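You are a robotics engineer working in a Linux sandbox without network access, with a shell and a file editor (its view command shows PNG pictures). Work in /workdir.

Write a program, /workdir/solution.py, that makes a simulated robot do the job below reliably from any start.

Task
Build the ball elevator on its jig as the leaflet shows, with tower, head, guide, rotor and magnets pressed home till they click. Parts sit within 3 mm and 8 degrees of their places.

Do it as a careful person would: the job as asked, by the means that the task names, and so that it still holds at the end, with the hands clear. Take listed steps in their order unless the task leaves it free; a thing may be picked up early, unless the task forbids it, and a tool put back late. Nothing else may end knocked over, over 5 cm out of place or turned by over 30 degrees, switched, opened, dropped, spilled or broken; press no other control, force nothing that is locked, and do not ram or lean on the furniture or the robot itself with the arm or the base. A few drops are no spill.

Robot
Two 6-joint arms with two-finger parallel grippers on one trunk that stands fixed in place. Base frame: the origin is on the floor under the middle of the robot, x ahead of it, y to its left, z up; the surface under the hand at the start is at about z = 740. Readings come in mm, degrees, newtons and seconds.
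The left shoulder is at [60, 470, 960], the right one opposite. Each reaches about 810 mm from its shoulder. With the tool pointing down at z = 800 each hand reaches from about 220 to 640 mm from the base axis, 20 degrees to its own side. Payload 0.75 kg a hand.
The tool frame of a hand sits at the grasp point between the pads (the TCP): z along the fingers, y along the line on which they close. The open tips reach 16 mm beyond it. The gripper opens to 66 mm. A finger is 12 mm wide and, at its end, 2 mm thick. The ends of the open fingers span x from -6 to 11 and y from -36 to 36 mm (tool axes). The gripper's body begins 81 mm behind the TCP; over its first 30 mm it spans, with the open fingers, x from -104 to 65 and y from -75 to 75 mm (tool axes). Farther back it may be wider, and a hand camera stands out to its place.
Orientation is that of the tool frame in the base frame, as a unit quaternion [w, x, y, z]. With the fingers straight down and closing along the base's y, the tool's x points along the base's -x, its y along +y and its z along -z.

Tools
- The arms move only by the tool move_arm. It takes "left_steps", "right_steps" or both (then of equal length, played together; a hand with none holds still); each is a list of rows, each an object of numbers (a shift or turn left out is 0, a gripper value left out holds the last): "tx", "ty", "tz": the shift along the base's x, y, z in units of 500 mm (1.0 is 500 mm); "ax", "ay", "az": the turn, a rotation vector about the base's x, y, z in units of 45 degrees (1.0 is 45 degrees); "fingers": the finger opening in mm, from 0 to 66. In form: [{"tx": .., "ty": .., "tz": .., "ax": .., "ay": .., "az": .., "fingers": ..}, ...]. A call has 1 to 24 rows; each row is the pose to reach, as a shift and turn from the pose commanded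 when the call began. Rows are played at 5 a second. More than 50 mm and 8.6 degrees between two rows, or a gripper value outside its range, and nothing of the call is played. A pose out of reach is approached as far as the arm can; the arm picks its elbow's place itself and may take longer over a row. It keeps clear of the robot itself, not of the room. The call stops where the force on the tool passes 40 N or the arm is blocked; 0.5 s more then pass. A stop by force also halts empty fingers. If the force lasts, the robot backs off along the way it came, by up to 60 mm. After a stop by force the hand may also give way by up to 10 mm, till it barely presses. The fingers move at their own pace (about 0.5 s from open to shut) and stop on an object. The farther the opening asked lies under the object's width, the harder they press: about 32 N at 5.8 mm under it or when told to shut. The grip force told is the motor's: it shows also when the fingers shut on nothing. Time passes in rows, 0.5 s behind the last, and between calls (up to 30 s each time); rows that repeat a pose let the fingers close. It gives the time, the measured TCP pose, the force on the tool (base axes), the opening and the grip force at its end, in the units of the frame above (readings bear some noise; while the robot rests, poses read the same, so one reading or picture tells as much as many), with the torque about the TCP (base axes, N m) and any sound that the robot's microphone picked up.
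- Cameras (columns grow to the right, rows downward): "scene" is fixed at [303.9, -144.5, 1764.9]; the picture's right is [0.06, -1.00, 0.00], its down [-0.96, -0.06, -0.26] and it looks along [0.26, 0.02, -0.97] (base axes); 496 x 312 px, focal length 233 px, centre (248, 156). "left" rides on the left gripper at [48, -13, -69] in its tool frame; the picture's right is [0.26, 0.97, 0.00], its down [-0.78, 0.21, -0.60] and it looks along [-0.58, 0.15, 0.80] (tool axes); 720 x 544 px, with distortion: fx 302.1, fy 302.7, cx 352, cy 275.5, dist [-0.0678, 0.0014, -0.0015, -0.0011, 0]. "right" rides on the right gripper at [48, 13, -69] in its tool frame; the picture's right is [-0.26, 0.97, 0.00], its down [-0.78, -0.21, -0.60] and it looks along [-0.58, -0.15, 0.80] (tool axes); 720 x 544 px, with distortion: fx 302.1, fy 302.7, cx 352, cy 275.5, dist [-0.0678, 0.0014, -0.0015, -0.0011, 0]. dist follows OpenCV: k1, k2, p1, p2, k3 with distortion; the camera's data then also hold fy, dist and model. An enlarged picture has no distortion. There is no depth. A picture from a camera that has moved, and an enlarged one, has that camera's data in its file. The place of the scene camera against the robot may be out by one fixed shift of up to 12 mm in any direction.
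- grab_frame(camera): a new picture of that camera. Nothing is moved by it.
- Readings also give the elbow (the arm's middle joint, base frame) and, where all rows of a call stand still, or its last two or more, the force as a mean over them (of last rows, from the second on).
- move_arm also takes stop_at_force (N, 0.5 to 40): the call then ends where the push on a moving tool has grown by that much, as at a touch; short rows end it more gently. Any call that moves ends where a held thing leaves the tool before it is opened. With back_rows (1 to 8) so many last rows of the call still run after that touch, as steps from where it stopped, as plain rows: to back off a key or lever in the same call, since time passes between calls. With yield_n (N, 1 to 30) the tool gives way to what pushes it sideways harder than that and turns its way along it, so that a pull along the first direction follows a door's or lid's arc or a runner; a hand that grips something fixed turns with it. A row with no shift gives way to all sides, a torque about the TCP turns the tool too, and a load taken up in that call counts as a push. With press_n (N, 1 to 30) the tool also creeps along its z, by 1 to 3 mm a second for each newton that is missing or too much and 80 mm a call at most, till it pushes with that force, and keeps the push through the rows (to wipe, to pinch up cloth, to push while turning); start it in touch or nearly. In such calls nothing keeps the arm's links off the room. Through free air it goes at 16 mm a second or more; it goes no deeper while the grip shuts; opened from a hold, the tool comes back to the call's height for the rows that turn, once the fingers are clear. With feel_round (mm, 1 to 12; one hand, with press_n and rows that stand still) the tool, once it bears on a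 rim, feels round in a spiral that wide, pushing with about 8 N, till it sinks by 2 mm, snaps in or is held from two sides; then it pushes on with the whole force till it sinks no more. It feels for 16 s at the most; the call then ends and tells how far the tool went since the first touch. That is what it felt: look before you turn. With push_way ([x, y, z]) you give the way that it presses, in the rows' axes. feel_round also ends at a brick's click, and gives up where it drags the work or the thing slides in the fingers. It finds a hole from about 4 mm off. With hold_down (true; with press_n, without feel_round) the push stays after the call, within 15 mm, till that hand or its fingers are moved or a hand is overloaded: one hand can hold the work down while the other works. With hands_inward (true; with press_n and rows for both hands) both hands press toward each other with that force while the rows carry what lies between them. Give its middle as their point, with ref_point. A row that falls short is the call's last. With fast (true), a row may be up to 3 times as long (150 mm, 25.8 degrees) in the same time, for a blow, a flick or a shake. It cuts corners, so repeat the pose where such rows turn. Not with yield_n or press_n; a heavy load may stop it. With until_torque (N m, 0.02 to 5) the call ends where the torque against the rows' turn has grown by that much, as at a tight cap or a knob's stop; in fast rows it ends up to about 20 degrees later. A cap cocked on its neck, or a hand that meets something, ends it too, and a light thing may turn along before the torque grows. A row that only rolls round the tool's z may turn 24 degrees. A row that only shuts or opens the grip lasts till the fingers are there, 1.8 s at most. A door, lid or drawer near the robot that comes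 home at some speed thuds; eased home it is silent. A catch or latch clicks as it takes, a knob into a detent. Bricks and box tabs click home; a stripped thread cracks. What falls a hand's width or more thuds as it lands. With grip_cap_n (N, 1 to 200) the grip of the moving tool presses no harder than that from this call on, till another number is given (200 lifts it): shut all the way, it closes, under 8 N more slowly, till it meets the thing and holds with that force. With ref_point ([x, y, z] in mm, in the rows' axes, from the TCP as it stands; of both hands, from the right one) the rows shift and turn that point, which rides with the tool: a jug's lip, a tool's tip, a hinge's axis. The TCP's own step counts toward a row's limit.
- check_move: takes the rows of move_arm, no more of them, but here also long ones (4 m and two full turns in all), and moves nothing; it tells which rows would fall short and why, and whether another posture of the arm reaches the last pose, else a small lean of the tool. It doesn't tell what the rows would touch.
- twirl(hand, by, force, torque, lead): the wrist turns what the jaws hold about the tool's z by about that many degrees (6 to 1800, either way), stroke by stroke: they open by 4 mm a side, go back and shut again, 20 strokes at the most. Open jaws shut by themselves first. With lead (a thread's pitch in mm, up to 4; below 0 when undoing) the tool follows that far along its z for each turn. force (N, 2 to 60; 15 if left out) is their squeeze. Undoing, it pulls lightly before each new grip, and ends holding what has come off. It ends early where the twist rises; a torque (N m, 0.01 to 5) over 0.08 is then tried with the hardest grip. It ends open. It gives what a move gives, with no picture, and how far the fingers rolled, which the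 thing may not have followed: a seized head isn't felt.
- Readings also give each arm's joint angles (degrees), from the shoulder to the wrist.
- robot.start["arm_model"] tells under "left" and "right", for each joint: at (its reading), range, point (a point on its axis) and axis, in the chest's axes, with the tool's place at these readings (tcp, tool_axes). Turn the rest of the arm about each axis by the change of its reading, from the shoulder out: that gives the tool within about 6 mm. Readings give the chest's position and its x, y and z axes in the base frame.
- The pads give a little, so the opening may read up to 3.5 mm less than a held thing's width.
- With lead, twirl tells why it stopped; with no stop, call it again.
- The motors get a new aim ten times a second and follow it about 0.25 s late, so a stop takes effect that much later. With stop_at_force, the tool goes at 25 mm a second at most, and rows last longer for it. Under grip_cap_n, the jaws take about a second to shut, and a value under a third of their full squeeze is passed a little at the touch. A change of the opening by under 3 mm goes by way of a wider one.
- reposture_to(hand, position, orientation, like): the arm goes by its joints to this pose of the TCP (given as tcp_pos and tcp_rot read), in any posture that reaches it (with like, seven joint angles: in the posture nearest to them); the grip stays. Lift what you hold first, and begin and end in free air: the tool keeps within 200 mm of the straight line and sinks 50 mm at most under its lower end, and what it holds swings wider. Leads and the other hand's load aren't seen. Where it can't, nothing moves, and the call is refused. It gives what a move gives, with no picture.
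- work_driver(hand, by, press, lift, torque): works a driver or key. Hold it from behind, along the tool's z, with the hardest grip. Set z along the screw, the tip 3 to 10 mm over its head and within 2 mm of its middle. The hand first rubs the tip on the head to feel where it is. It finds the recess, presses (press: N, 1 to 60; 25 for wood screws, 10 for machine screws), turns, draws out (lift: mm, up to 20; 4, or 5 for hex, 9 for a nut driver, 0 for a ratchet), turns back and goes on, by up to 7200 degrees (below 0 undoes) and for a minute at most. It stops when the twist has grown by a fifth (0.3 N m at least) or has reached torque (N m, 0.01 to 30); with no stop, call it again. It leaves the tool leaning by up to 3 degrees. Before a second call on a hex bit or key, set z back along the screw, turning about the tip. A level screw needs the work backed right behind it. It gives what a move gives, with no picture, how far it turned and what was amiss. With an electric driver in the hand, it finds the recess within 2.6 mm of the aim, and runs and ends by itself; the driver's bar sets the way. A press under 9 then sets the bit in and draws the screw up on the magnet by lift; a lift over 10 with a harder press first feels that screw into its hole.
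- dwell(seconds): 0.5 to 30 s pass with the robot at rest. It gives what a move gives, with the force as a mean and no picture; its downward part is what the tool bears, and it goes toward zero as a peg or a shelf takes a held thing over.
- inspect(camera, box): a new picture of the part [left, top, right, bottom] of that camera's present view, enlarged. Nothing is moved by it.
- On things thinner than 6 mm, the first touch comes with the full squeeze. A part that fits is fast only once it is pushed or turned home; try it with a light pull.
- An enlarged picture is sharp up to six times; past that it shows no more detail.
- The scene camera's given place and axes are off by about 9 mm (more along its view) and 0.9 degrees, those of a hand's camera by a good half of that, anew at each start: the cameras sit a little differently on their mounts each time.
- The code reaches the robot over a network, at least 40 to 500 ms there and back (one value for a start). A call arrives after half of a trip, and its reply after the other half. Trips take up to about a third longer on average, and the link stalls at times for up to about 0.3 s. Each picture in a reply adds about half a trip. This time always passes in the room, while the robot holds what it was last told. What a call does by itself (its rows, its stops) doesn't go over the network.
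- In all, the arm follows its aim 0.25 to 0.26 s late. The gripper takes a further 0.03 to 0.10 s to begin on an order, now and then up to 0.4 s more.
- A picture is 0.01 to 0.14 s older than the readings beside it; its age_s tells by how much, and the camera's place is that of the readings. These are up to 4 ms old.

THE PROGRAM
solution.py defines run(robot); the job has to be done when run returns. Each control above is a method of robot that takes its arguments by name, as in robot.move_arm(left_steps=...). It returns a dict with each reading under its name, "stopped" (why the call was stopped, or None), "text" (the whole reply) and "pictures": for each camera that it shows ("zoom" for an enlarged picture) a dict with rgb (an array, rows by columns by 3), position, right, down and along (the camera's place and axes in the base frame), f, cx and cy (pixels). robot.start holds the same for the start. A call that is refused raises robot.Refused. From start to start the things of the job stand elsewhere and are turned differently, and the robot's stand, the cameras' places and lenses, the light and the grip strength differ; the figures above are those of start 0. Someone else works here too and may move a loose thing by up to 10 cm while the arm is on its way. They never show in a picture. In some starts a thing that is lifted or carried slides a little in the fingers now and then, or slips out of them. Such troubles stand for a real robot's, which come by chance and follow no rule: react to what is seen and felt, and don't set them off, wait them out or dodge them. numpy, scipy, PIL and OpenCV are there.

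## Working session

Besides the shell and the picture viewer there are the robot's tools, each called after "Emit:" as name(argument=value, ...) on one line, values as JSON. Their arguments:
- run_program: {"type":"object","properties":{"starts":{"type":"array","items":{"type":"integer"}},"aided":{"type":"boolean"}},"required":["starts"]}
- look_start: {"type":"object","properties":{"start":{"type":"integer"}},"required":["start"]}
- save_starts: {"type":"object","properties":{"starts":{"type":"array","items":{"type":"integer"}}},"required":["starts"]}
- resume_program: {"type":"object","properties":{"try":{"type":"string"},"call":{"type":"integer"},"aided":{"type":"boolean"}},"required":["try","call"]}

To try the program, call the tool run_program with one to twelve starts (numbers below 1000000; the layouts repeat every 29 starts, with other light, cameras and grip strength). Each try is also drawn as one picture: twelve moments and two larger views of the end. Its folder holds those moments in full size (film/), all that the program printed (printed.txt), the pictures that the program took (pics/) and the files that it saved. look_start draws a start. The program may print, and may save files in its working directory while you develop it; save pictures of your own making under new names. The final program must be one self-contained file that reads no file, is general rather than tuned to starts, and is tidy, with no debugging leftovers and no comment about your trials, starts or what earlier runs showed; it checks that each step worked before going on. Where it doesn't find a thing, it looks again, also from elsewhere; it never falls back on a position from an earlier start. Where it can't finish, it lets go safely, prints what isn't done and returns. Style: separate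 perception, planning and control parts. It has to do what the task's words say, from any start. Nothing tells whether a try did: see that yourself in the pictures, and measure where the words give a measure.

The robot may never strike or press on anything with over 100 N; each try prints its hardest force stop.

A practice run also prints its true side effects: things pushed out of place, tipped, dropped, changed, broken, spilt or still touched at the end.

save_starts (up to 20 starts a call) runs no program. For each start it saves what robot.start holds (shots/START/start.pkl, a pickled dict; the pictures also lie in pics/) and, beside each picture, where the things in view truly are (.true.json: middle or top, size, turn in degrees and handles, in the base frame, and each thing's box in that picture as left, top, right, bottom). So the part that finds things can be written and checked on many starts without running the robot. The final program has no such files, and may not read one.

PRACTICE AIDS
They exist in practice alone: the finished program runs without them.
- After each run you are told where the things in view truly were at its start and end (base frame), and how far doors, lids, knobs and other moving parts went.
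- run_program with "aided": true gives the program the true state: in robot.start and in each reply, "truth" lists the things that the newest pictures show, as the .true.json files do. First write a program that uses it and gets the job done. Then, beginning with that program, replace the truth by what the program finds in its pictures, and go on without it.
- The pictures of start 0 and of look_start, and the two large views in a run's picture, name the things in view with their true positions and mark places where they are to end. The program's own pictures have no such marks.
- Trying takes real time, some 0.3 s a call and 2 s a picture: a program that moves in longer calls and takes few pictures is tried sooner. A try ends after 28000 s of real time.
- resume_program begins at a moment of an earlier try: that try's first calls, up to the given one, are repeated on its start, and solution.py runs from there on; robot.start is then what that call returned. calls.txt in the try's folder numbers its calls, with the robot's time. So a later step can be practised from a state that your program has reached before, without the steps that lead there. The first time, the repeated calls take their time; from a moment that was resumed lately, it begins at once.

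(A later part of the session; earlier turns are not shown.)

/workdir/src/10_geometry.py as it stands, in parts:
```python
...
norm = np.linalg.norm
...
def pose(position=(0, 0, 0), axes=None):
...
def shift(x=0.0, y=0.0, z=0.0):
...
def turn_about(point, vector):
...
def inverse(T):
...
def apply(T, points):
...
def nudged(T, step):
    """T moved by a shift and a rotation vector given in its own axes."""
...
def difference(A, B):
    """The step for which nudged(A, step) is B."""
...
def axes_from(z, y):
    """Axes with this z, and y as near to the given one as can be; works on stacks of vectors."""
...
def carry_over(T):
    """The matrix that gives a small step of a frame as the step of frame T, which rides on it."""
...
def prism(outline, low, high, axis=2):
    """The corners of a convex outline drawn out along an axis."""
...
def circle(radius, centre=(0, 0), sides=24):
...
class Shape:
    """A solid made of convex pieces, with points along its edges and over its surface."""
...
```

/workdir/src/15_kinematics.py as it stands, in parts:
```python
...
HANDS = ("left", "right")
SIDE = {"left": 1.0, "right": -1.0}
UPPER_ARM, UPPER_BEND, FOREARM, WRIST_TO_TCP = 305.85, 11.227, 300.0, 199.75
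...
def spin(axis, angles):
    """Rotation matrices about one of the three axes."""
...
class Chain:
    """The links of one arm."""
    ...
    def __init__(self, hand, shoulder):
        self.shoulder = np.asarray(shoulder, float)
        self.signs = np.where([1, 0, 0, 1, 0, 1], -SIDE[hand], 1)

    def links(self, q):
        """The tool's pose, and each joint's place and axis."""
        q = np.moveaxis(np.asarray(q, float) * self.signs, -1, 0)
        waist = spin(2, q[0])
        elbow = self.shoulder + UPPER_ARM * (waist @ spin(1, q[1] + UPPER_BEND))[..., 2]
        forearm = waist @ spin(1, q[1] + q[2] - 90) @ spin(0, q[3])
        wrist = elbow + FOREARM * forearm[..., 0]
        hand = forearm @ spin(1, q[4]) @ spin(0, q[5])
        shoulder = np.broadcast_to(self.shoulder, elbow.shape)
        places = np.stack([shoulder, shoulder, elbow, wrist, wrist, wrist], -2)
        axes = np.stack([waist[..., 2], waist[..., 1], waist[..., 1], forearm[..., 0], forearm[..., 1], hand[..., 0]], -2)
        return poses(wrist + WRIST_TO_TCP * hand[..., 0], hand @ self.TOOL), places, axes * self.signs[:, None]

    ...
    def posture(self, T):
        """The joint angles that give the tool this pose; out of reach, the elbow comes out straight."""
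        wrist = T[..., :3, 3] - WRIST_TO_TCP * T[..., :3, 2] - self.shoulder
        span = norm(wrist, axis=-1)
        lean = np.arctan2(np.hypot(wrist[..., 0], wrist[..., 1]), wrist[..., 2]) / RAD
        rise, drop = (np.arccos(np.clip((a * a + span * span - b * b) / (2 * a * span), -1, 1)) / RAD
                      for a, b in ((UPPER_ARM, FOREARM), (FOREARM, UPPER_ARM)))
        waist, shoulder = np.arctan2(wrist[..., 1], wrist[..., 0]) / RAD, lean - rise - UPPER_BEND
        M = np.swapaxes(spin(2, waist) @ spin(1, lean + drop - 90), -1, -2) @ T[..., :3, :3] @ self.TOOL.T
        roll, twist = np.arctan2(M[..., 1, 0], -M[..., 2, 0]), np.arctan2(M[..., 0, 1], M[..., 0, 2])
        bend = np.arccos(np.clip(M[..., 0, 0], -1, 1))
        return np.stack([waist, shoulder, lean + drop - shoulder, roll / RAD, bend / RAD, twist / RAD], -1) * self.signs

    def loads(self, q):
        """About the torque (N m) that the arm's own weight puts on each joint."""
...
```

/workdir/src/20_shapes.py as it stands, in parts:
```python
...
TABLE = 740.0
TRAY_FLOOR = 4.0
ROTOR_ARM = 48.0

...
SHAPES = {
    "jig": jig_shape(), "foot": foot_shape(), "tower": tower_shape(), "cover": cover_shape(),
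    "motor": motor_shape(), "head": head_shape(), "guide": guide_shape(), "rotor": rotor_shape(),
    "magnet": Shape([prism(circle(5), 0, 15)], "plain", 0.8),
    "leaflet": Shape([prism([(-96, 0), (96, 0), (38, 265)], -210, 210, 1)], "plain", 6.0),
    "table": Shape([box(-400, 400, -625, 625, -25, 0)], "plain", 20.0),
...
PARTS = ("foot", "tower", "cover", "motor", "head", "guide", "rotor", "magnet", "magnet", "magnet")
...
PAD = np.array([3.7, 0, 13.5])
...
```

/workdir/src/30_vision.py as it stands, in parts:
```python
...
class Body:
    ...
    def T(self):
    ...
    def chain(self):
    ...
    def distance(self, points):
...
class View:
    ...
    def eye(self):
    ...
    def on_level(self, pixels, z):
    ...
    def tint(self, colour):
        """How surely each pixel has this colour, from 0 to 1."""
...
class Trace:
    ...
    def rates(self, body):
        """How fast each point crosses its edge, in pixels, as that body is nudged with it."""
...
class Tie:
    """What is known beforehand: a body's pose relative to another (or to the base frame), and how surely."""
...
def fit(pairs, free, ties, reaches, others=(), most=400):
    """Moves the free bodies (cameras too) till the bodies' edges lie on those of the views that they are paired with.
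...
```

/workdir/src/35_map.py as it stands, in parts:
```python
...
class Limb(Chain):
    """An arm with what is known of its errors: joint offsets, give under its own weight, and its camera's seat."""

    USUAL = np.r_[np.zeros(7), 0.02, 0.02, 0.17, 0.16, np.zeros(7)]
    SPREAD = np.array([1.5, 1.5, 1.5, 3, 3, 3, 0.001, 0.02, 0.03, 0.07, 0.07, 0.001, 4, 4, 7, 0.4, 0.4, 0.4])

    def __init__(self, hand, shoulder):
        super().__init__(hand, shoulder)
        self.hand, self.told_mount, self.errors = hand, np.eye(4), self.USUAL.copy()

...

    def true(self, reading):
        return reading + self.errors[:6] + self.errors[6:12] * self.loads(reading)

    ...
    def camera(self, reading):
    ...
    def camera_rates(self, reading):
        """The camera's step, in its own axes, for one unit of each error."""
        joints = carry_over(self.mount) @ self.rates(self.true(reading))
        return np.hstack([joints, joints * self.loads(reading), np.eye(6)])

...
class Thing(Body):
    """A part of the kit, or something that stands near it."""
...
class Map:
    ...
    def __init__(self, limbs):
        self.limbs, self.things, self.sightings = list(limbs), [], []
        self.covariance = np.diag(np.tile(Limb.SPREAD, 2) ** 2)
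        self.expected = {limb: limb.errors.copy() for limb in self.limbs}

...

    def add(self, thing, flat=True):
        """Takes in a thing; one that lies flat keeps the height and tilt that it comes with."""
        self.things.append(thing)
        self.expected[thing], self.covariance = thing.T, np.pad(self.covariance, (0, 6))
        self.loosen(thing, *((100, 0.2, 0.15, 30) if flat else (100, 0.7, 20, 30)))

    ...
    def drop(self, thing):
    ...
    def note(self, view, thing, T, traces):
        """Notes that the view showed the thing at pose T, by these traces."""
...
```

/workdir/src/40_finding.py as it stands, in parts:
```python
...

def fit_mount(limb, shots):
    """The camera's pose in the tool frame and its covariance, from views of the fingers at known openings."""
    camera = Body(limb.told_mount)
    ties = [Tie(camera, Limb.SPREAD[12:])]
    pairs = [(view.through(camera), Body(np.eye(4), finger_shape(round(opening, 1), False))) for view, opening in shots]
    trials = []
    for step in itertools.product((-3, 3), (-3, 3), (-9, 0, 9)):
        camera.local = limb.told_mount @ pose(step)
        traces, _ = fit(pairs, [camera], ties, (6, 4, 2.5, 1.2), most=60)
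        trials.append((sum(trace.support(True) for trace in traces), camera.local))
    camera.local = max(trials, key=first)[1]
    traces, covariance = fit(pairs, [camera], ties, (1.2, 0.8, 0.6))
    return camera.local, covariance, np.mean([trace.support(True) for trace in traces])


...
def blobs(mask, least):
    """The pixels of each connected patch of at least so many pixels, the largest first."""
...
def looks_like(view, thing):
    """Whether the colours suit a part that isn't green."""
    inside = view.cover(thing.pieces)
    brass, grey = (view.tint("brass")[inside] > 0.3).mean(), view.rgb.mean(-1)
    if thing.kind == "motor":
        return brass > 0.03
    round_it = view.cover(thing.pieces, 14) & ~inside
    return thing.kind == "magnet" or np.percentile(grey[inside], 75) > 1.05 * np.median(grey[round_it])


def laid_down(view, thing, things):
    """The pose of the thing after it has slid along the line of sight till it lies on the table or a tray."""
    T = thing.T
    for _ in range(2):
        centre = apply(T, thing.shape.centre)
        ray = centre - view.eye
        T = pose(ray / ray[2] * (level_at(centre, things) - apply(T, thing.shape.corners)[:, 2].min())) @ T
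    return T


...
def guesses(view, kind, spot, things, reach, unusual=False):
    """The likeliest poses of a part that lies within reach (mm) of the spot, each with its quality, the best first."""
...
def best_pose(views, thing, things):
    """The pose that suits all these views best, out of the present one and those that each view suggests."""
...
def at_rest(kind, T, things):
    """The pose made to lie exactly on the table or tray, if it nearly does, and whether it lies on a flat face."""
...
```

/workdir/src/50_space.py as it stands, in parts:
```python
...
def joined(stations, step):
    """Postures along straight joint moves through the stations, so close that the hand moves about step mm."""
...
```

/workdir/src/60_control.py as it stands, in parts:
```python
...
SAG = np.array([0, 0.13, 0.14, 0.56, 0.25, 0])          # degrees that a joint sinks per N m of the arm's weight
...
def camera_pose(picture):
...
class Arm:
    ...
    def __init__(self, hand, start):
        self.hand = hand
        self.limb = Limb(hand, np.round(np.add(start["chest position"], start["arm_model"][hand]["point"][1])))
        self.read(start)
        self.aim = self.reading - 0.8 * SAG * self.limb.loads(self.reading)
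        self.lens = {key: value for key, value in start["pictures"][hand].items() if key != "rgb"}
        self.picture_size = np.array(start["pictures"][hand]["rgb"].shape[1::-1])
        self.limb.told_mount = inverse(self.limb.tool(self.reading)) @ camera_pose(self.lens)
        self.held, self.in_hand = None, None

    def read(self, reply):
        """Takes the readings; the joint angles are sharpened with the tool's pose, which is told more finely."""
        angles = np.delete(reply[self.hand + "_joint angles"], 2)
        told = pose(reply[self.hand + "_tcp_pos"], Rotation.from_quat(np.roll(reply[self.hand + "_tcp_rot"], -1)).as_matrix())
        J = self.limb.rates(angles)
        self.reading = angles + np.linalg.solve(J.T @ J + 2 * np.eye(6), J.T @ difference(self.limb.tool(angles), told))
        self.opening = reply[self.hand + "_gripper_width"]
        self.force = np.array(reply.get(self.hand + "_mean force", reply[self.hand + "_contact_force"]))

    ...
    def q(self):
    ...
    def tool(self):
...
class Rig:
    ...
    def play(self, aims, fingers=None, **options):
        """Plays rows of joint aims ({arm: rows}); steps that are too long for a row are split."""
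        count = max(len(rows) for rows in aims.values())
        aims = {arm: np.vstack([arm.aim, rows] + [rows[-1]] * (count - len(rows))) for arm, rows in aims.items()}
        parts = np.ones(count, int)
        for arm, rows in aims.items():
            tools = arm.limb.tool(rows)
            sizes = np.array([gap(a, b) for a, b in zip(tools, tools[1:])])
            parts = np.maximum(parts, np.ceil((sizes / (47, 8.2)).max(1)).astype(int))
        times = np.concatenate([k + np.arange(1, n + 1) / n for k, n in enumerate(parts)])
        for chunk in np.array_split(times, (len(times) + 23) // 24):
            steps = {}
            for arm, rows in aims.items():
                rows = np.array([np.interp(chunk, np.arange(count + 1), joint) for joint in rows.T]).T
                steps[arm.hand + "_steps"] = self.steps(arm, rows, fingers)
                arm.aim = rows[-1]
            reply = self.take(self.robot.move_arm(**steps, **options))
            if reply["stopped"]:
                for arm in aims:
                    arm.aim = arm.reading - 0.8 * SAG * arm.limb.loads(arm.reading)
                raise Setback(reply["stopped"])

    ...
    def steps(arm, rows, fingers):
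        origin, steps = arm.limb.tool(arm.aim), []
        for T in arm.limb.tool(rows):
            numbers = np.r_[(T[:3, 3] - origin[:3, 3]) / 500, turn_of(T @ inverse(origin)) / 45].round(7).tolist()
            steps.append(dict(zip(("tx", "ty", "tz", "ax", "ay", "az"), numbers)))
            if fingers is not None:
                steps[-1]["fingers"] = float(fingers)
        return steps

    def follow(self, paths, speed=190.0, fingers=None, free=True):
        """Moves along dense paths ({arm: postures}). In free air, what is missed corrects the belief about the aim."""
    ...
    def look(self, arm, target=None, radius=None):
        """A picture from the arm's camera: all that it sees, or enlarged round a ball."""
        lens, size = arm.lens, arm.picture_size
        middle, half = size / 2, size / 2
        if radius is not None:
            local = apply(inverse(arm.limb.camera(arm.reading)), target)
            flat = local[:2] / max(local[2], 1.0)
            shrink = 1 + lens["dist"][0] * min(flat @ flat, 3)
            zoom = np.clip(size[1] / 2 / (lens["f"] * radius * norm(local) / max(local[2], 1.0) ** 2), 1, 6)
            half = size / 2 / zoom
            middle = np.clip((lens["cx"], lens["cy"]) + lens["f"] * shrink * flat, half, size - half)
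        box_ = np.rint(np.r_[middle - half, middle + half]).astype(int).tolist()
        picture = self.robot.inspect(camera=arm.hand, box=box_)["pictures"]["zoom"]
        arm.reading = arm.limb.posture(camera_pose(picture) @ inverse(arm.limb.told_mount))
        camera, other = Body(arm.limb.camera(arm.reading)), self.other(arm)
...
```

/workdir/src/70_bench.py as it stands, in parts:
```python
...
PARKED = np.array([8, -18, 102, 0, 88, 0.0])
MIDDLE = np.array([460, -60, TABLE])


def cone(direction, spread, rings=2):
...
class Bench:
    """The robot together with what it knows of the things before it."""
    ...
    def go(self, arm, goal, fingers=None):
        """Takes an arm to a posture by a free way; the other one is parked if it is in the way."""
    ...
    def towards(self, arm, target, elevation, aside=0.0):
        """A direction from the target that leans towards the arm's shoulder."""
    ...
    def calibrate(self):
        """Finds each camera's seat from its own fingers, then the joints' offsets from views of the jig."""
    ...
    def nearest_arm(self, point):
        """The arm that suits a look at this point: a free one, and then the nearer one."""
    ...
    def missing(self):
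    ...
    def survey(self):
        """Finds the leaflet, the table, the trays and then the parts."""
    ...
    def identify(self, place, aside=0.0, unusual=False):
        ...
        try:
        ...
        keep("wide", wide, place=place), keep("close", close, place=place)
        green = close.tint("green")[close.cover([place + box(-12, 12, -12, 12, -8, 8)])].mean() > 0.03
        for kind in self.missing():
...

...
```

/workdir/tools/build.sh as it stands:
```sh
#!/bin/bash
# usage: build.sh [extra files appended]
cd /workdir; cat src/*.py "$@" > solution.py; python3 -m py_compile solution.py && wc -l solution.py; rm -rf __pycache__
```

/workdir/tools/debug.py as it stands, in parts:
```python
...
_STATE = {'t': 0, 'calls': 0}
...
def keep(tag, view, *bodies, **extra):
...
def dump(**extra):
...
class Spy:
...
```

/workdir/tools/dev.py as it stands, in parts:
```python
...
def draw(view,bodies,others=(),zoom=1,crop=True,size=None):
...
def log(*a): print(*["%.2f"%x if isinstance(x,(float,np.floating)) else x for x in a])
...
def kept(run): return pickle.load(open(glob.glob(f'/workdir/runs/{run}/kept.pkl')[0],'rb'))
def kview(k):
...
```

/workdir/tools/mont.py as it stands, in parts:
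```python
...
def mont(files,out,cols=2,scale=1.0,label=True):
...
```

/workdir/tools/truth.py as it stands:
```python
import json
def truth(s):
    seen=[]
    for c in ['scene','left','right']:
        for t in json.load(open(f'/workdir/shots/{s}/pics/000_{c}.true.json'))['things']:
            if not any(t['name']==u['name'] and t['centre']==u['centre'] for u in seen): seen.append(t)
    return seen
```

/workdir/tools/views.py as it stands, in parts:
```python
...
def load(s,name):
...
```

```bash
cd /workdir && cat > tools/lg.sh <<'EOF'
#!/bin/bash
# compact log view: lg.sh RUN [from-call] [to-call]
awk -v a=${2:-0} -v b=${3:-99999} '($1+0>=a && $1+0<=b) || $1!~/^[0-9]+$/' /workdir/runs/$1/log.txt | awk '/   try /{printf " %s=%s%s",$5,$6,($7=="True"?"+":"");next}{printf "\n%s",$0}' | tr -s ' ' | cut -c1-${W:-220}; echo
EOF
chmod +x tools/lg.sh; tools/lg.sh 017_start6 70 | grep -v found
cat > tmp/t.py <<'EOF'
exec(open('/workdir/tools/dev.py').read())
ims=[]
for r in('017_start6','017_start11'):
    D=kept(r);things=[Thing(*x) for x in D['things']]
    for m in [t for t in things if t.kind=='magnet']:
        k=min([k for k in D['kept'] if k['tag']=='close'],key=lambda k:norm(k['place']-m.centre));v=kview(k)
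        g=guesses(v,'magnet',k['place'],[t for t in things if t is not m],14)
        ims.append(draw(v,[g[0][1]],zoom=2,size=230))
        for k in D['kept']:
            if k['tag']=='pin' and np.allclose(k['bodies'][0][1],m.T): ims.append(draw(kview(k),[m],zoom=2,size=230))
mont(ims,'tmp/a.png',8,1)
EOF
rm tmp/a.png; python3 tmp/t.py
```

```text
 73 158 5 tray 0.66
 73 158 5 tray 0.64
 73 158 6 clue [ 478. -208. 752.] 0.95 foot=0.19 tower=0.23+ motor=0.62+ head=0.24+ magnet=0.75+
 76 163 7 clue [554. 328. 752.] 0.90 foot=0.20+ tower=0.32+ cover=0.21 head=0.31+ guide=0.09 rotor=0.75 magnet=0.15+
 79 168 9 clue [ 482. -376. 752.] 0.77 foot=0.92+ tower=0.48+ head=0.38+ magnet=0.38+
 82 173 10 clue [326. 44. 752.] 0.73 tower=0.16+ cover=0.43+ head=0.16 guide=0.92 magnet=0.28+
 85 178 12 clue [ 554. -108. 752.] 0.72 tower=0.87+ head=0.28+ magnet=0.48+
 88 184 13 clue [ 422. -236. 752.] 0.69 cover=0.90+ head=0.24 magnet=0.13+
 91 188 13 clue [538. 292. 752.] 0.69 head=0.19+ magnet=0.71+
 94 192 14 clue [ 466. -288. 752.] 0.68 head=0.32 magnet=0.49+
 97 195 14 clue [338. -64. 752.] 0.59 head=0.85+ magnet=0.38+
 100 199 15 clue [ 498. -288. 752.] 0.59 magnet=0.44+
 103 203 15 clue [418. 188. 752.] 0.56 magnet=0.73+
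 106 206 15 clue [470. 236. 752.] 0.41 magnet=0.70+
 109 209 16 missing []
 116 227 16 poses foot [0.93 0.93 0.46 0.34]
 116 227 16 pinpoint foot 0.93 True [-0.03 0.03 -1.23 0.19 0.23 0. ]
 123 244 17 poses cover [0.91 0.57 0.49 0.29]
 123 244 17 pinpoint cover 0.91 True [ 2.28 -0.02 -0.01 -0. -0.25 0.45]
 130 261 18 poses motor [0.82 0.28 0.24 0.23 0.19]
 130 261 18 pinpoint motor 0.82 True [ 0. -0. -0.2 -0.12 -0.2 0. ]
 136 275 18 poses tower [0.89 0.76 0.35]
 136 275 18 pinpoint tower 0.89 True [ 0.05 0.07 -1.66 0.14 -0.09 -0. ]
 142 289 19 poses head [0.9 0.26 0.17 0.16]
 142 289 19 pinpoint head 0.90 True [-0.04 -0.02 -0.76 -0.05 0.09 0. ]
 149 305 20 poses guide [0.92 0.01]
 149 305 20 pinpoint guide 0.92 False [ 0.66 -0.59 0.77 -0. -0. 0. ]
 155 318 21 poses magnet [0.91 0.41 0.32]
 155 318 21 pinpoint magnet 0.91 True [-0. 0.08 0.64 0.65 0.01 0. ]
 161 329 21 poses magnet [0.93 0.41 0.29]
 161 329 21 pinpoint magnet 0.93 True [-0.04 0.07 0.96 0.65 0.39 -0. ]
 167 341 21 poses magnet [0.93 0.43 0.4 ]
 167 341 21 pinpoint magnet 0.93 True [-0.04 0.03 1.88 0.33 0.36 0. ]
 173 352 22 poses rotor [0.9 0.02 0.01 0. ]
 173 352 22 pinpoint rotor 0.90 False [ 0.07 -0.04 -0.08 -0.22 -0.37 0. ]
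```

View /workdir/tmp/a.png

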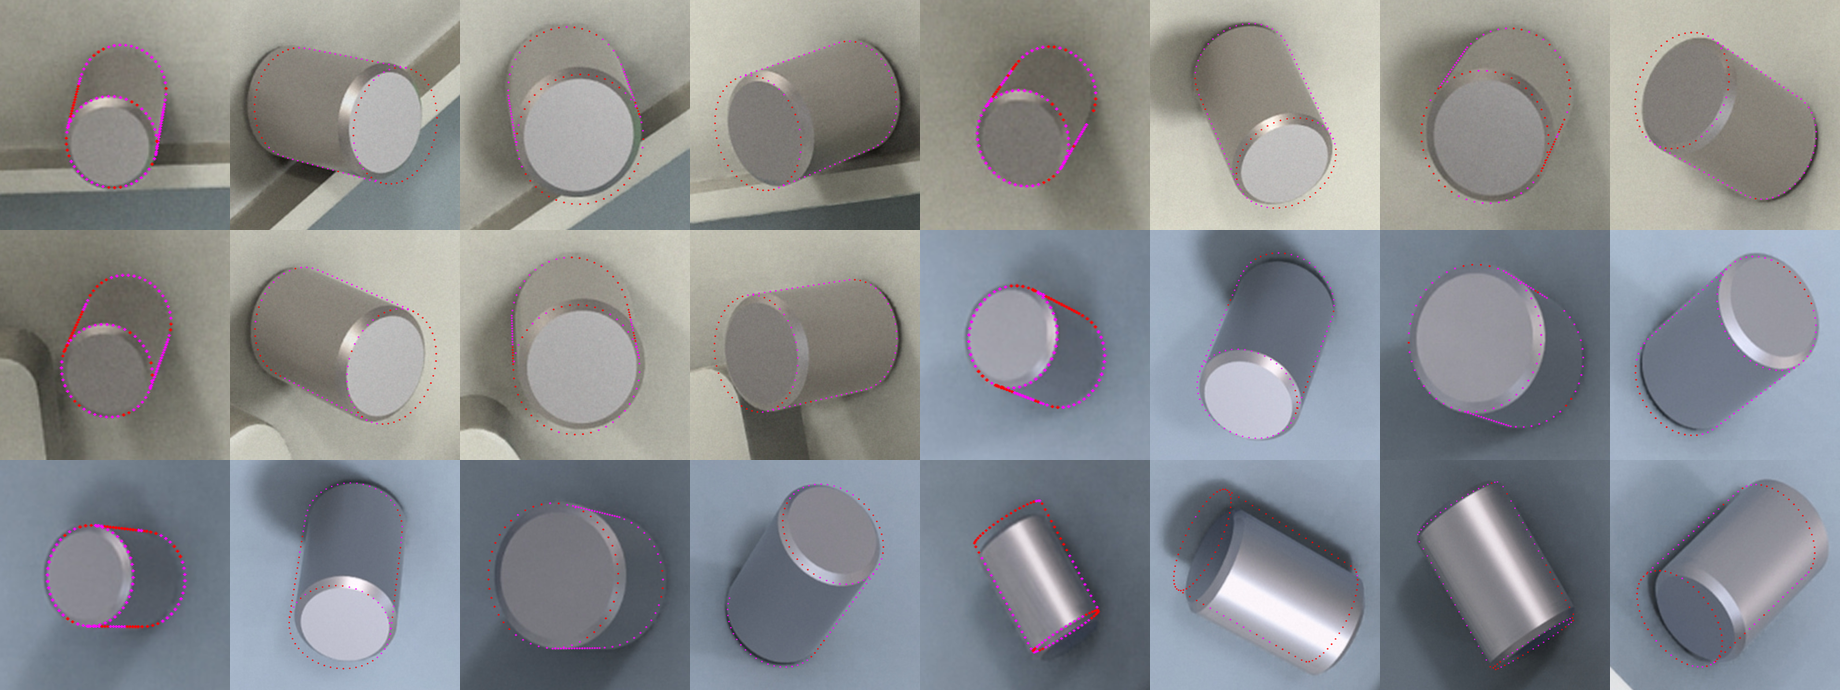

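```bash
cd /workdir && cat > tmp/t.py <<'EOF'
exec(open('/workdir/tools/cal2.py').read().split("def solve")[0])
def solve(s,jw,bw):
    L,F,told,fm,J=D[s];limbs={h:Limb(h,[60,470*SIDE[h],960]) for h in HANDS};loads=[limbs[h].loads(q) for h,q,_ in L]
    def pix(M,P):
        l=apply(M,P[0]);return ((l[:,:2]/l[:,2:]-P[1])*P[2]).sum(1)*P[3]
    def arm(h,xj,e):
        Jg=pose(xj[:3])@turn_about(J[:3,3],xj[3:])@J;l=limbs[h];M=nudged(told[h],e[12:18]);B=pose(e[18:21])@turn_about(l.shoulder,e[21:])
        out=[pix(inverse(B@l.tool(q+e[:6]+e[6:12]*ld)@M)@Jg,P) for (hh,q,P),ld in zip(L,loads) if hh==h]
        return np.concatenate(out+[(e[:18]-Limb.USUAL)/Limb.SPREAD,e[18:]/bw])
    x=np.zeros(54);x[18:24]=fm['left'];x[42:48]=fm['right']
    for it in range(5):
        H=np.zeros((54,54));g=np.zeros(54);w=1/np.array(jw)**2;H[:6,:6]=np.diag(w);g[:6]=-x[:6]*w;c=x[:6]**2@w
        for i,h in enumerate(HANDS):
            ix=np.r_[0:6,6+24*i:30+24*i];y=x[ix];r=arm(h,y[:6],y[6:]);Jm=np.array([(arm(h,(y+d)[:6],(y+d)[6:])-r)/1e-4 for d in np.eye(30)*1e-4]).T
            H[np.ix_(ix,ix)]+=Jm.T@Jm;g[ix]-=Jm.T@r;c+=r@r
        x=x+np.linalg.solve(H,g)
    return x,c,np.sqrt(np.diag(inverse(H)))
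o=1e-3
for s in range(10):
    a=solve(s,[99,99,o,o,o,99],[o]*6);b=solve(s,[99]*6,[o]*6);c=solve(s,[99]*6,[2,2,2,.3,.3,.3])
    print(s,'%.0f %.0f %.0f'%(a[1],b[1],c[1]),b[0][:6],b[2][2:5],b[0][13:17],b[0][37:41])
EOF
export OMP_NUM_THREADS=1 OPENBLAS_NUM_THREADS=1; python3 tmp/t.py; python3 -c "
import pickle
for s in (1,4,8): r=pickle.load(open(f'/workdir/shots/{s}/start.pkl','rb'));print(r['chest position'],r['chest axes'])"
```

```text
0 275 256 244 [ 0.56 -1.87 -0.06 -0.23 -0.25  0.31] [0.93 0.09 0.09] [-0.01 -0.01  0.15  0.13] [ 0.03 -0.    0.25  0.01]
1 250 249 246 [-5.27 -0.53 -0.35  0.09  0.06  0.02] [1.43 0.1  0.11] [0.02 0.05 0.16 0.04] [0.   0.02 0.2  0.15]
2 222 204 197 [ 0.86  2.87 -3.71 -0.14  0.25  0.56] [0.97 0.08 0.11] [ 0.02 -0.04  0.17  0.05] [0.   0.01 0.16 0.08]
3 229 216 212 [ 3.32  3.17 -0.74  0.3   0.13  0.49] [1.06 0.09 0.12] [ 0.   -0.01  0.11  0.09] [-0.01 -0.01  0.17  0.02]
4 245 231 218 [10.34 -3.43 -1.26  0.26 -0.13 -0.18] [0.85 0.08 0.1 ] [0.03 0.   0.18 0.14] [0.03 0.   0.12 0.21]
5 232 226 223 [-0.25  4.55  0.86 -0.14  0.07  1.18] [1.06 0.09 0.1 ] [0.03 0.01 0.19 0.09] [0.01 0.01 0.24 0.14]
6 167 153 153 [-0.82 -1.4  -1.1  -0.22  0.26 -0.12] [1.33 0.09 0.11] [-0.01 -0.01  0.18  0.09] [0.02 0.03 0.19 0.15]
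7 173 166 164 [ 6.12  0.61  0.38 -0.08 -0.24 -0.32] [1.66 0.09 0.13] [ 0.01 -0.    0.1   0.14] [0.01 0.01 0.14 0.11]
8 237 170 152 [-2.8   5.21  2.29 -0.68 -0.29  0.88] [1.49 0.09 0.14] [-0.01  0.01  0.3   0.12] [0.03 0.02 0.15 0.1 ]
9 262 257 256 [ 0.68 -5.35  0.88  0.16 -0.13 -0.65] [1.18 0.09 0.11] [ 0.   -0.03  0.19  0.1 ] [0.   0.03 0.22 0.02]
[0.1, -0.0, 960.0] [[1.0, 0.0, 0.0], [0.0, 1.0, 0.0], [0.0, 0.0, 1.0]]
[0.0, 0.1, 960.1] [[1.0, 0.0, 0.0], [0.0, 1.0, 0.0], [0.0, 0.0, 1.0]]
[-0.0, -0.0, 960.0] [[1.0, 0.0, 0.0], [0.0, 1.0, 0.0], [0.0, 0.0, 1.0]]
```

```bash
cd /workdir && cat > tools/ed.py <<'EOF'
import glob
def ed(prefix,*pairs):
    p=glob.glob(f'/workdir/src/{prefix}_*.py')[0] if prefix[0].isdigit() else '/workdir/'+prefix
    s=open(p).read()
    for a,b in zip(pairs[::2],pairs[1::2]):
        if isinstance(a,tuple):
            i=s.index(a[0]);j=s.index(a[1],i+1) if a[1] else len(s);s=s[:i]+b+s[j:]
        else:
            assert s.count(a)==1,(p,s.count(a),a[:80]);s=s.replace(a,b)
    open(p,'w').write(s)
EOF
python3 - <<'EOF'
import sys;sys.path.insert(0,'/workdir/tools');from ed import ed
ed('15',"        self.shoulder = np.asarray(shoulder, float)\n","        self.shoulder, self.stand = np.asarray(shoulder, float), np.eye(3)\n",
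"waist = spin(2, q[0])\n","waist = self.stand @ spin(2, q[0])\n",
"wrist = T[..., :3, 3] - WRIST_TO_TCP * T[..., :3, 2] - self.shoulder\n","wrist = (T[..., :3, 3] - WRIST_TO_TCP * T[..., :3, 2] - self.shoulder) @ self.stand\n",
"np.swapaxes(spin(2, waist) @","np.swapaxes(self.stand @ spin(2, waist) @")
ed('35',('    """An arm with what','    def true('),'''    """An arm with what is known of its errors.

    These are six joint offsets, six gives under its own weight, six for its camera's seat, and three for the height
    and tilt of its stand against the table.
    """

    USUAL = np.r_[np.zeros(7), 0.01, 0.01, 0.18, 0.11, np.zeros(10)]
    SPREAD = np.r_[1.5, 1.5, 1.5, 3, 3, 3, 0.001, 0.015, 0.025, 0.05, 0.06, 0.001, 4, 4, 7, 0.4, 0.4, 0.4, 2, 0.35, 0.35]
    MOUNT, STAND = slice(12, 18), slice(18, 21)

    def __init__(self, hand, shoulder, told_mount):
        super().__init__(hand, shoulder)
        self.hand, self.told_shoulder, self.told_mount = hand, self.shoulder, told_mount
        self.assume(self.USUAL)

    def assume(self, errors):
        rise, *tilt = errors[self.STAND]
        stand = shift(z=rise) @ turn_about(MIDDLE, tilt + [0])
        self.errors, self.mount = errors, nudged(self.told_mount, errors[self.MOUNT])
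        self.shoulder, self.stand = apply(stand, self.told_shoulder), stand[:3, :3]

''',
"        return np.hstack([joints, joints * self.loads(reading), np.eye(6)])","        stand = carry_over(pose(-MIDDLE) @ self.camera(reading))[:, 2:5]\n        return np.hstack([joints, joints * self.loads(reading), np.eye(6), stand])",
('        self.covariance = np.diag(np.tile','    def add('),'''        shared = 0.9 * (np.arange(len(Limb.SPREAD)) >= Limb.STAND.start) * Limb.SPREAD ** 2
        self.covariance = np.diag(np.tile(Limb.SPREAD, 2) ** 2) + np.kron(1 - np.eye(2), np.diag(shared))
        self.expected = {limb: limb.errors.copy() for limb in self.limbs}

    def span(self, item):
        size = len(Limb.SPREAD)
        if item in self.limbs:
            return np.arange(size) + size * self.limbs.index(item)
        return np.arange(6) + 2 * size + 6 * self.things.index(item)

    def seat_camera(self, limb, mount, covariance):
        errors, span = limb.errors.copy(), self.span(limb)[Limb.MOUNT]
        errors[Limb.MOUNT] = self.expected[limb][Limb.MOUNT] = difference(limb.told_mount, mount)
        limb.assume(errors)
        self.covariance[np.ix_(span, span)] = covariance + np.diag(np.array([0.2, 0.2, 0.4, 0.06, 0.06, 0.1]) ** 2)

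''')
ed('20',"TRAY_FLOOR = 4.0\n","MIDDLE = np.array([460, -60, TABLE])\nTRAY_FLOOR = 4.0\n",
'Shape([prism(circle(5), 0, 15)], "plain", 0.8)','Shape([np.vstack([prism(circle(5), 0.85, 14.15), prism(circle(4.15), 0, 15)])], "plain", 0.8)')
ed('40',"Limb.SPREAD[12:]","Limb.SPREAD[Limb.MOUNT]",
'''    if thing.kind == "motor":
        return brass > 0.03
''','''    if thing.kind in ("motor", "magnet"):
        return (brass > 0.03) == (thing.kind == "motor")
''','return thing.kind == "magnet" or np.percentile','return np.percentile',
"def laid_down(",'''def green_middle(view, place):
    """The middle of the green patch at this place, or None."""
    for pixels in blobs(view.tint("green") > 0.45, 100):
        ground = view.on_level(pixels[::5], place[2])
        if norm(ground - place, axis=1).min() < 14:
            return ground.mean(0)
    return None


def laid_down(''')
ed('60',('        self.limb = Limb(hand','        self.held,'),'''        self.chain = Chain(hand, np.round(np.add(start["chest position"], start["arm_model"][hand]["point"][1])))
        self.read(start)
        self.aim = self.reading - 0.8 * SAG * self.chain.loads(self.reading)
        self.lens = {key: value for key, value in start["pictures"][hand].items() if key != "rgb"}
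        self.picture_size = np.array(start["pictures"][hand]["rgb"].shape[1::-1])
        self.limb = Limb(hand, self.chain.shoulder, inverse(self.chain.tool(self.reading)) @ camera_pose(self.lens))
''',"J = self.limb.rates(angles)","J = self.chain.rates(angles)","difference(self.limb.tool(angles)","difference(self.chain.tool(angles)",
"            tools = arm.limb.tool(rows)","            tools = arm.chain.tool(rows)","arm.limb.tool(arm.aim), []","arm.chain.tool(arm.aim), []","for T in arm.limb.tool(rows)","for T in arm.chain.tool(rows)",
"arm.reading = arm.limb.posture(","arm.reading = arm.chain.posture(")
ed('70',"MIDDLE = np.array([460, -60, TABLE])\n","",
('        green = close.tint',None),'''        green = green_middle(wide, place)
        for kind in self.missing():
            shape = SHAPES[kind]
            spot, reach = (green, 0.4 * shape.radius + 5) if shape.colour == "green" else (place, 0.9 * shape.radius + 5)
            if spot is not None:
                view = wide if shape.radius > 35 else close
                score, thing = guesses(view, kind, spot, self.things, reach, unusual)[0]
                taken = any(other.distance(apply(thing.T, (shape.skin + shape.centre) / 2)).min() < 0
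                            for other in self.things if other.kind in PARTS)
                log("   try", kind, score, looks_like(view, thing), taken)
                if score > 0.45 and not taken and (shape.colour == "green" or looks_like(view, thing)):
                    found.append((score - 0.3 * (kind == "magnet"), thing))
        for _, thing in sorted(found, key=first, reverse=True)[:2]:
            self.things.append(thing)
            if self.pinpoint(thing):
                return thing
            self.things.remove(thing)
        return None

    def pinpoint(self, thing):
        """Looks at a loose part from three sides and settles its pose; tells whether it is there."""
        arm, views = self.nearest_arm(thing.centre), []
        for elevation, aside in ((72, 0), (50, 65), (50, -65)):
            direction = self.towards(arm, thing.centre, elevation, aside)
            views.append(self.view(arm, thing.centre, thing.shape.radius + 12, direction, 170 + thing.shape.radius, 30))
        score, T = best_pose(views, thing, self.things)
        resting, flat = at_rest(thing.kind, T, self.things)
        log("pinpoint", thing.kind, score, flat, resting[:3, 3], "rise", resting[2, 3] - T[2, 3])
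        for view in views:
            keep("pin", view, Thing(thing.kind, T))
        if score < SURE[thing.kind]:
            return False
        self.map.drop(thing)
        thing.local = resting
        self.map.add(thing, flat)
        for view in views:
            seen = Thing(thing.kind, T)
            traces, _ = fit([(view, seen)], [seen], [Tie(seen, (1, 1))], (1.2, 0.7), self.near(thing), 150)
            self.map.note(view, thing, seen.T, traces)
        self.map.solve()
        return True

    def near(self, thing):
        return [other for other in self.things
                if other is not thing and other.kind in PARTS and norm(other.centre - thing.centre) < 150]

''')
ed('40','def fit_mount(','''SURE = dict.fromkeys(PARTS, 0.6) | {"motor": 0.55, "magnet": 0.62}   # the quality from which a sighting is believed


def fit_mount(''')
EOF
cat >> tools/debug.py <<'EOF'
def save(obj, name):
    names = {id(v): ('g', k) for k, v in globals().items() if isinstance(v, (type, Shape)) and not k.startswith('_') and getattr(v, '__module__', '') == Spy.__module__}
    names.update({id(v): ('s', k) for k, v in SHAPES.items()})
    class P(_pickle.Pickler):
        def persistent_id(self, o): return ('r', 0) if isinstance(o, Spy) else names.get(id(o))
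    with open('state_%s.pkl' % name, 'wb') as f: P(f).dump((obj, dict(_STATE)))
    log('SAVED', name)
def restore(path, robot):
    class U(_pickle.Unpickler):
        def persistent_load(self, p): return robot if p[0] == 'r' else SHAPES[p[1]] if p[0] == 's' else globals()[p[1]]
    obj, st = U(open('/workdir/runs/' + path, 'rb')).load(); _STATE.update(st)
    return obj
EOF
cat > exp/c3.py <<'EOF'
def run(robot):
    robot = Spy(robot); b = Bench(robot); rec = []
    try:
        b.calibrate(); b.survey(); log('missing', b.missing()); save(b, 'survey')
        arm = b.rig.arms['right']; rng = np.random.default_rng(0)
        T = pose(b.jig.centre + Z * 90, axes_from(-Z, Y)); b.go(arm, arm.limb.posture(T))
        for i in range(30):
            G = pose(rng.normal(0, 2, 3) + Z * 25 * (i % 6 == 5)) @ T; goal = arm.limb.posture(G); out = []
            for k in range(4):
                q0 = arm.q; b.rig.follow({arm: joined([arm.q, goal], 5)}); out.append(apply(arm.tool, PAD) - apply(G, PAD)); rec.append((q0, goal, arm.q, arm.aim))
            log('step', *out)
    except Exception: log(_tb.format_exc())
    finally: dump(truth=list(robot.seen.values()), jig=b.jig and b.jig.T, things=[(t.kind, t.T) for t in b.things], rec=rec)
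EOF
tools/build.sh tools/debug.py exp/c3.py
```

```text
1901 solution.py
```

Emit:
run_program(starts=[2,5], aided=true)

```text
start 2: the program ran to its end; ended at 573 s after 314 calls; force stops 0; side effects: none; picture: runs/018_start2/film.png
truly, at the start (base frame, mm): elevator jig middle [424.0, -82.0, 747.0], turned 15.0 degrees; elevator foot middle [377.0, -298.0, 751.0], turned -86.0 degrees; motor cover middle [300.0, -192.0, 745.0], turned 56.0 degrees; gear motor middle [487.0, -337.0, 752.0], turned -30.0 degrees; elevator tower middle [581.0, -303.0, 776.0], turned 82.0 degrees; chute head middle [281.0, -359.0, 772.0], turned 6.0 degrees; curved ball guide middle [594.0, -108.0, 753.0], turned -41.0 degrees; three-armed rotor middle [523.0, 390.0, 751.0], turned -109.0 degrees; rod magnet middle [298.0, -34.0, 747.0], turned 41.0 degrees; rod magnet middle [555.0, 1.0, 747.0], turned 95.0 degrees; rod magnet middle [593.0, 36.0, 747.0], turned -62.0 degrees; rotor parts tray middle [412.0, 118.0, 746.0], turned -89.0 degrees; elevator parts tray middle [435.0, -340.0, 749.0], turned -90.0 degrees
truly, at the end (base frame, mm): elevator jig middle [424.0, -82.0, 747.0], turned 15.0 degrees; elevator foot middle [377.0, -298.0, 751.0], turned -86.0 degrees; motor cover middle [300.0, -192.0, 745.0], turned 56.0 degrees; gear motor middle [421.0, -404.0, 752.0], turned -56.0 degrees; elevator tower middle [581.0, -303.0, 776.0], turned 82.0 degrees; chute head middle [281.0, -359.0, 772.0], turned 6.0 degrees; curved ball guide middle [594.0, -108.0, 753.0], turned -41.0 degrees; three-armed rotor middle [523.0, 390.0, 751.0], turned -109.0 degrees; rod magnet middle [298.0, -34.0, 747.0], turned 41.0 degrees; rod magnet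 middle [555.0, 1.0, 747.0], turned 95.0 degrees; rod magnet middle [593.0, 36.0, 747.0], turned -62.0 degrees; rotor parts tray middle [412.0, 118.0, 746.0], turned -89.0 degrees; ball elevator leaflet middle [776.0, -82.0, 873.0], turned -77.0 degrees; elevator parts tray middle [435.0, -340.0, 749.0], turned -90.0 degrees

start 5: the program ran to its end; ended at 508 s after 288 calls; force stops 0; side effects: none; picture: runs/018_start5/film.png
truly, at the start (base frame, mm): elevator jig middle [460.0, 10.0, 747.0], turned -81.0 degrees; elevator foot middle [308.0, 31.0, 747.0], turned 117.0 degrees; motor cover middle [351.0, -56.0, 745.0], turned 175.0 degrees; gear motor middle [437.0, -237.0, 752.0], turned -30.0 degrees; elevator tower middle [232.0, -324.0, 776.0], turned -78.0 degrees; chute head middle [524.0, -263.0, 772.0], turned 40.0 degrees; curved ball guide middle [368.0, 367.0, 755.0], turned 26.0 degrees; three-armed rotor middle [328.0, 192.0, 755.0], turned -104.0 degrees; rod magnet middle [520.0, 500.0, 747.0], turned 29.0 degrees; rod magnet middle [591.0, 193.0, 747.0], turned 94.0 degrees; rod magnet middle [554.0, 422.0, 747.0], turned 113.0 degrees; rotor parts tray middle [351.0, 239.0, 746.0], turned -97.0 degrees; elevator parts tray middle [385.0, -240.0, 749.0], turned -90.0 degrees; ball elevator leaflet middle [754.0, -60.0, 873.0], turned -94.0 degrees
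truly, at the end (base frame, mm): elevator jig middle [460.0, 10.0, 747.0], turned -81.0 degrees; elevator foot middle [308.0, 31.0, 747.0], turned 117.0 degrees; motor cover middle [351.0, -56.0, 745.0], turned 175.0 degrees; gear motor middle [437.0, -237.0, 752.0], turned -30.0 degrees; chute head middle [524.0, -263.0, 772.0], turned 40.0 degrees; curved ball guide middle [368.0, 367.0, 755.0], turned 26.0 degrees; three-armed rotor middle [328.0, 192.0, 755.0], turned -104.0 degrees; rod magnet middle [591.0, 193.0, 747.0], turned 94.0 degrees; rod magnet middle [554.0, 422.0, 747.0], turned 113.0 degrees; rotor parts tray middle [351.0, 239.0, 746.0], turned -97.0 degrees; elevator parts tray middle [385.0, -240.0, 749.0], turned -90.0 degrees; ball elevator leaflet middle [754.0, -60.0, 873.0], turned -94.0 degrees
```

```bash
cd /workdir; tools/lg.sh 018_start2 70 | grep -v "clue\|poses" | head -34;  tools/lg.sh 018_start5 70 | grep -v "clue\|poses\|step"
```

```text
 70 150 6 tray 0.64
 70 150 6 tray 0.63
 79 166 13 pinpoint motor 0.55 True [ 486.24 -321.24 752.04] rise -0.31
 88 186 20 pinpoint rotor 0.88 False [515.52 382.24 734.6 ] rise -0.06
 97 209 26 pinpoint guide 0.91 False [ 607.52 -106.21 751.25] rise -0.46
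 106 231 28 pinpoint foot 0.94 True [ 378.28 -293.51 744. ] rise 1.18
 118 251 33 pinpoint cover 0.96 False [ 290.05 -204.83 746.03] rise 0.11
 127 270 35 pinpoint tower 0.88 True [ 577.78 -299.4 749.3 ] rise -1.38
 136 287 37 pinpoint head 0.87 False [ 284.13 -358.14 742.54] rise -0.07
 145 306 39 pinpoint magnet 0.84 True [551.66 3.9 740. ] rise 1.75
 154 323 41 pinpoint magnet 0.85 True [588.71 38.9 740. ] rise 1.00
 172 350 44 pinpoint magnet 0.90 False [296.82 -33.87 735.71] rise -0.00
 193 379 48 missing ['motor']
 193 379 48 SAVED survey
 198 389 48 step [0.17 0.23 1.07] [0.15 0.34 1.09] [0.51 0.56 2.12] [ 0.33 -0.1 -0.6 ]
 202 396 48 step [ 0.5 0.61 -1.12] [ 0.21 -0.09 -2.12] [ 0.15 -0.56 -0.56] [ 0.29 0.63 -0.62]
 206 402 48 step [ 0.08 -0.82 0.89] [-0.38 -0.55 -0.18] [-0.5 -0.57 -0.09] [0.34 0.44 0.12]
 210 408 48 step [-0.54 0.13 -6.38] [-0.77 0.15 -2.44] [-0.61 -0.35 -1.13] [-0.08 0.15 -1.11]
 214 415 48 step [-0.31 0.12 -0.6 ] [ 0.17 -0.83 -0.53] [-0.2 0.04 -0.67] [-0.67 -0.27 0.3 ]
 218 421 48 step [ 0.82 -0.53 -2.54] [-0.77 -0.39 -2.4 ] [-0.02 -0.57 -0.12] [ 0.18 -0.2 1.48]
 222 427 48 step [-0.06 2.1 8.46] [ 2. -0.16 3.77] [0.52 0.82 2.64] [-0.45 0.61 2.64]
 226 434 48 step [ 0.52 0.42 -0.17] [ 0.52 0.3 -0.17] [ 0.27 -0.68 0.17] [ 0.17 -0.58 0.27]
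 230 440 48 step [-0.8 0.4 1.54] [-1.04 0.98 -0.58] [ 0.39 0.02 -0.62] [-0.62 0.13 0.58]
 234 446 48 step [ 0.37 -0.24 -5.39] [-0.54 -0.96 -6.88] [ 0.07 -0.28 -2. ] [-0.42 -0.59 -0.67]
 238 453 48 step [-0.14 -0.88 0.49] [-0.02 -0.56 0.39] [0.34 0.19 0.67] [ 0.25 -0.22 -0.4 ]
 242 459 48 step [-1.05 -1.34 -1.65] [ 0.01 -0.27 1.93] [0.13 0.27 2.04] [-0.39 0.68 2.17]
 246 465 48 step [0.18 0.24 6.15] [0.95 0.15 2.13] [ 0.47 0.38 -0.21] [ 0.61 0.52 -0.01]
 250 471 48 step [0.12 0.3 1.6 ] [-0.13 0. 0.09] [-0.03 0.19 0.29] [-0.16 0.01 -1.21]
 254 478 48 step [-0.3 0.64 0.81] [0.22 0.18 0.58] [0.13 0.61 0.21] [-0.05 -0.55 0.95]
 258 484 48 step [-0.81 0.38 -3.35] [-0.47 0.05 -3.29] [-0.05 0.16 -3.1 ] [-0.86 -0.97 -2.45]
 262 490 48 step [-0.03 -0.22 3.52] [ 0.48 -0.36 3.78] [0.9 0.54 1.29] [0.35 1.01 0.52]
 266 497 48 step [-0.69 -0.6 -6.27] [-0.21 -0.45 -2.46] [-0.34 -0.99 -1.6 ] [-0.64 -0.74 -1.28]
 270 503 48 step [0.02 1.26 7.48] [0.4 0.65 2.99] [-0.49 0.17 2.09] [0.82 0.09 0.03]

 72 151 7 tray 0.58
 72 151 8 tray 0.57
 81 167 11 pinpoint motor 0.77 False [ 435.79 -223.13 748.18] rise -0.17
 91 186 14 pinpoint rotor 0.91 False [324.32 179.52 741.37] rise -0.06
 101 208 17 pinpoint guide 0.90 False [383.32 371.68 754.06] rise 2.26
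 111 228 19 pinpoint magnet 0.96 True [517.73 502.98 740. ] rise -0.71
 120 246 20 pinpoint magnet 0.92 True [551.79 424.27 740. ] rise -0.55
 130 264 23 pinpoint magnet 0.84 True [589.06 195.34 740. ] rise -0.61
 139 278 25 pinpoint tower 0.84 False [ 234.39 -324.48 744.74] rise -0.00
 148 293 27 pinpoint head 0.87 False [ 529.22 -259.17 743.42] rise -0.02
 157 307 29 pinpoint cover 0.89 True [368.43 -56.94 749.4 ] rise 0.20
 167 328 30 pinpoint foot 0.92 True [307.51 30.3 740. ] rise -0.82
 167 328 30 missing []
 167 328 30 SAVED survey
```

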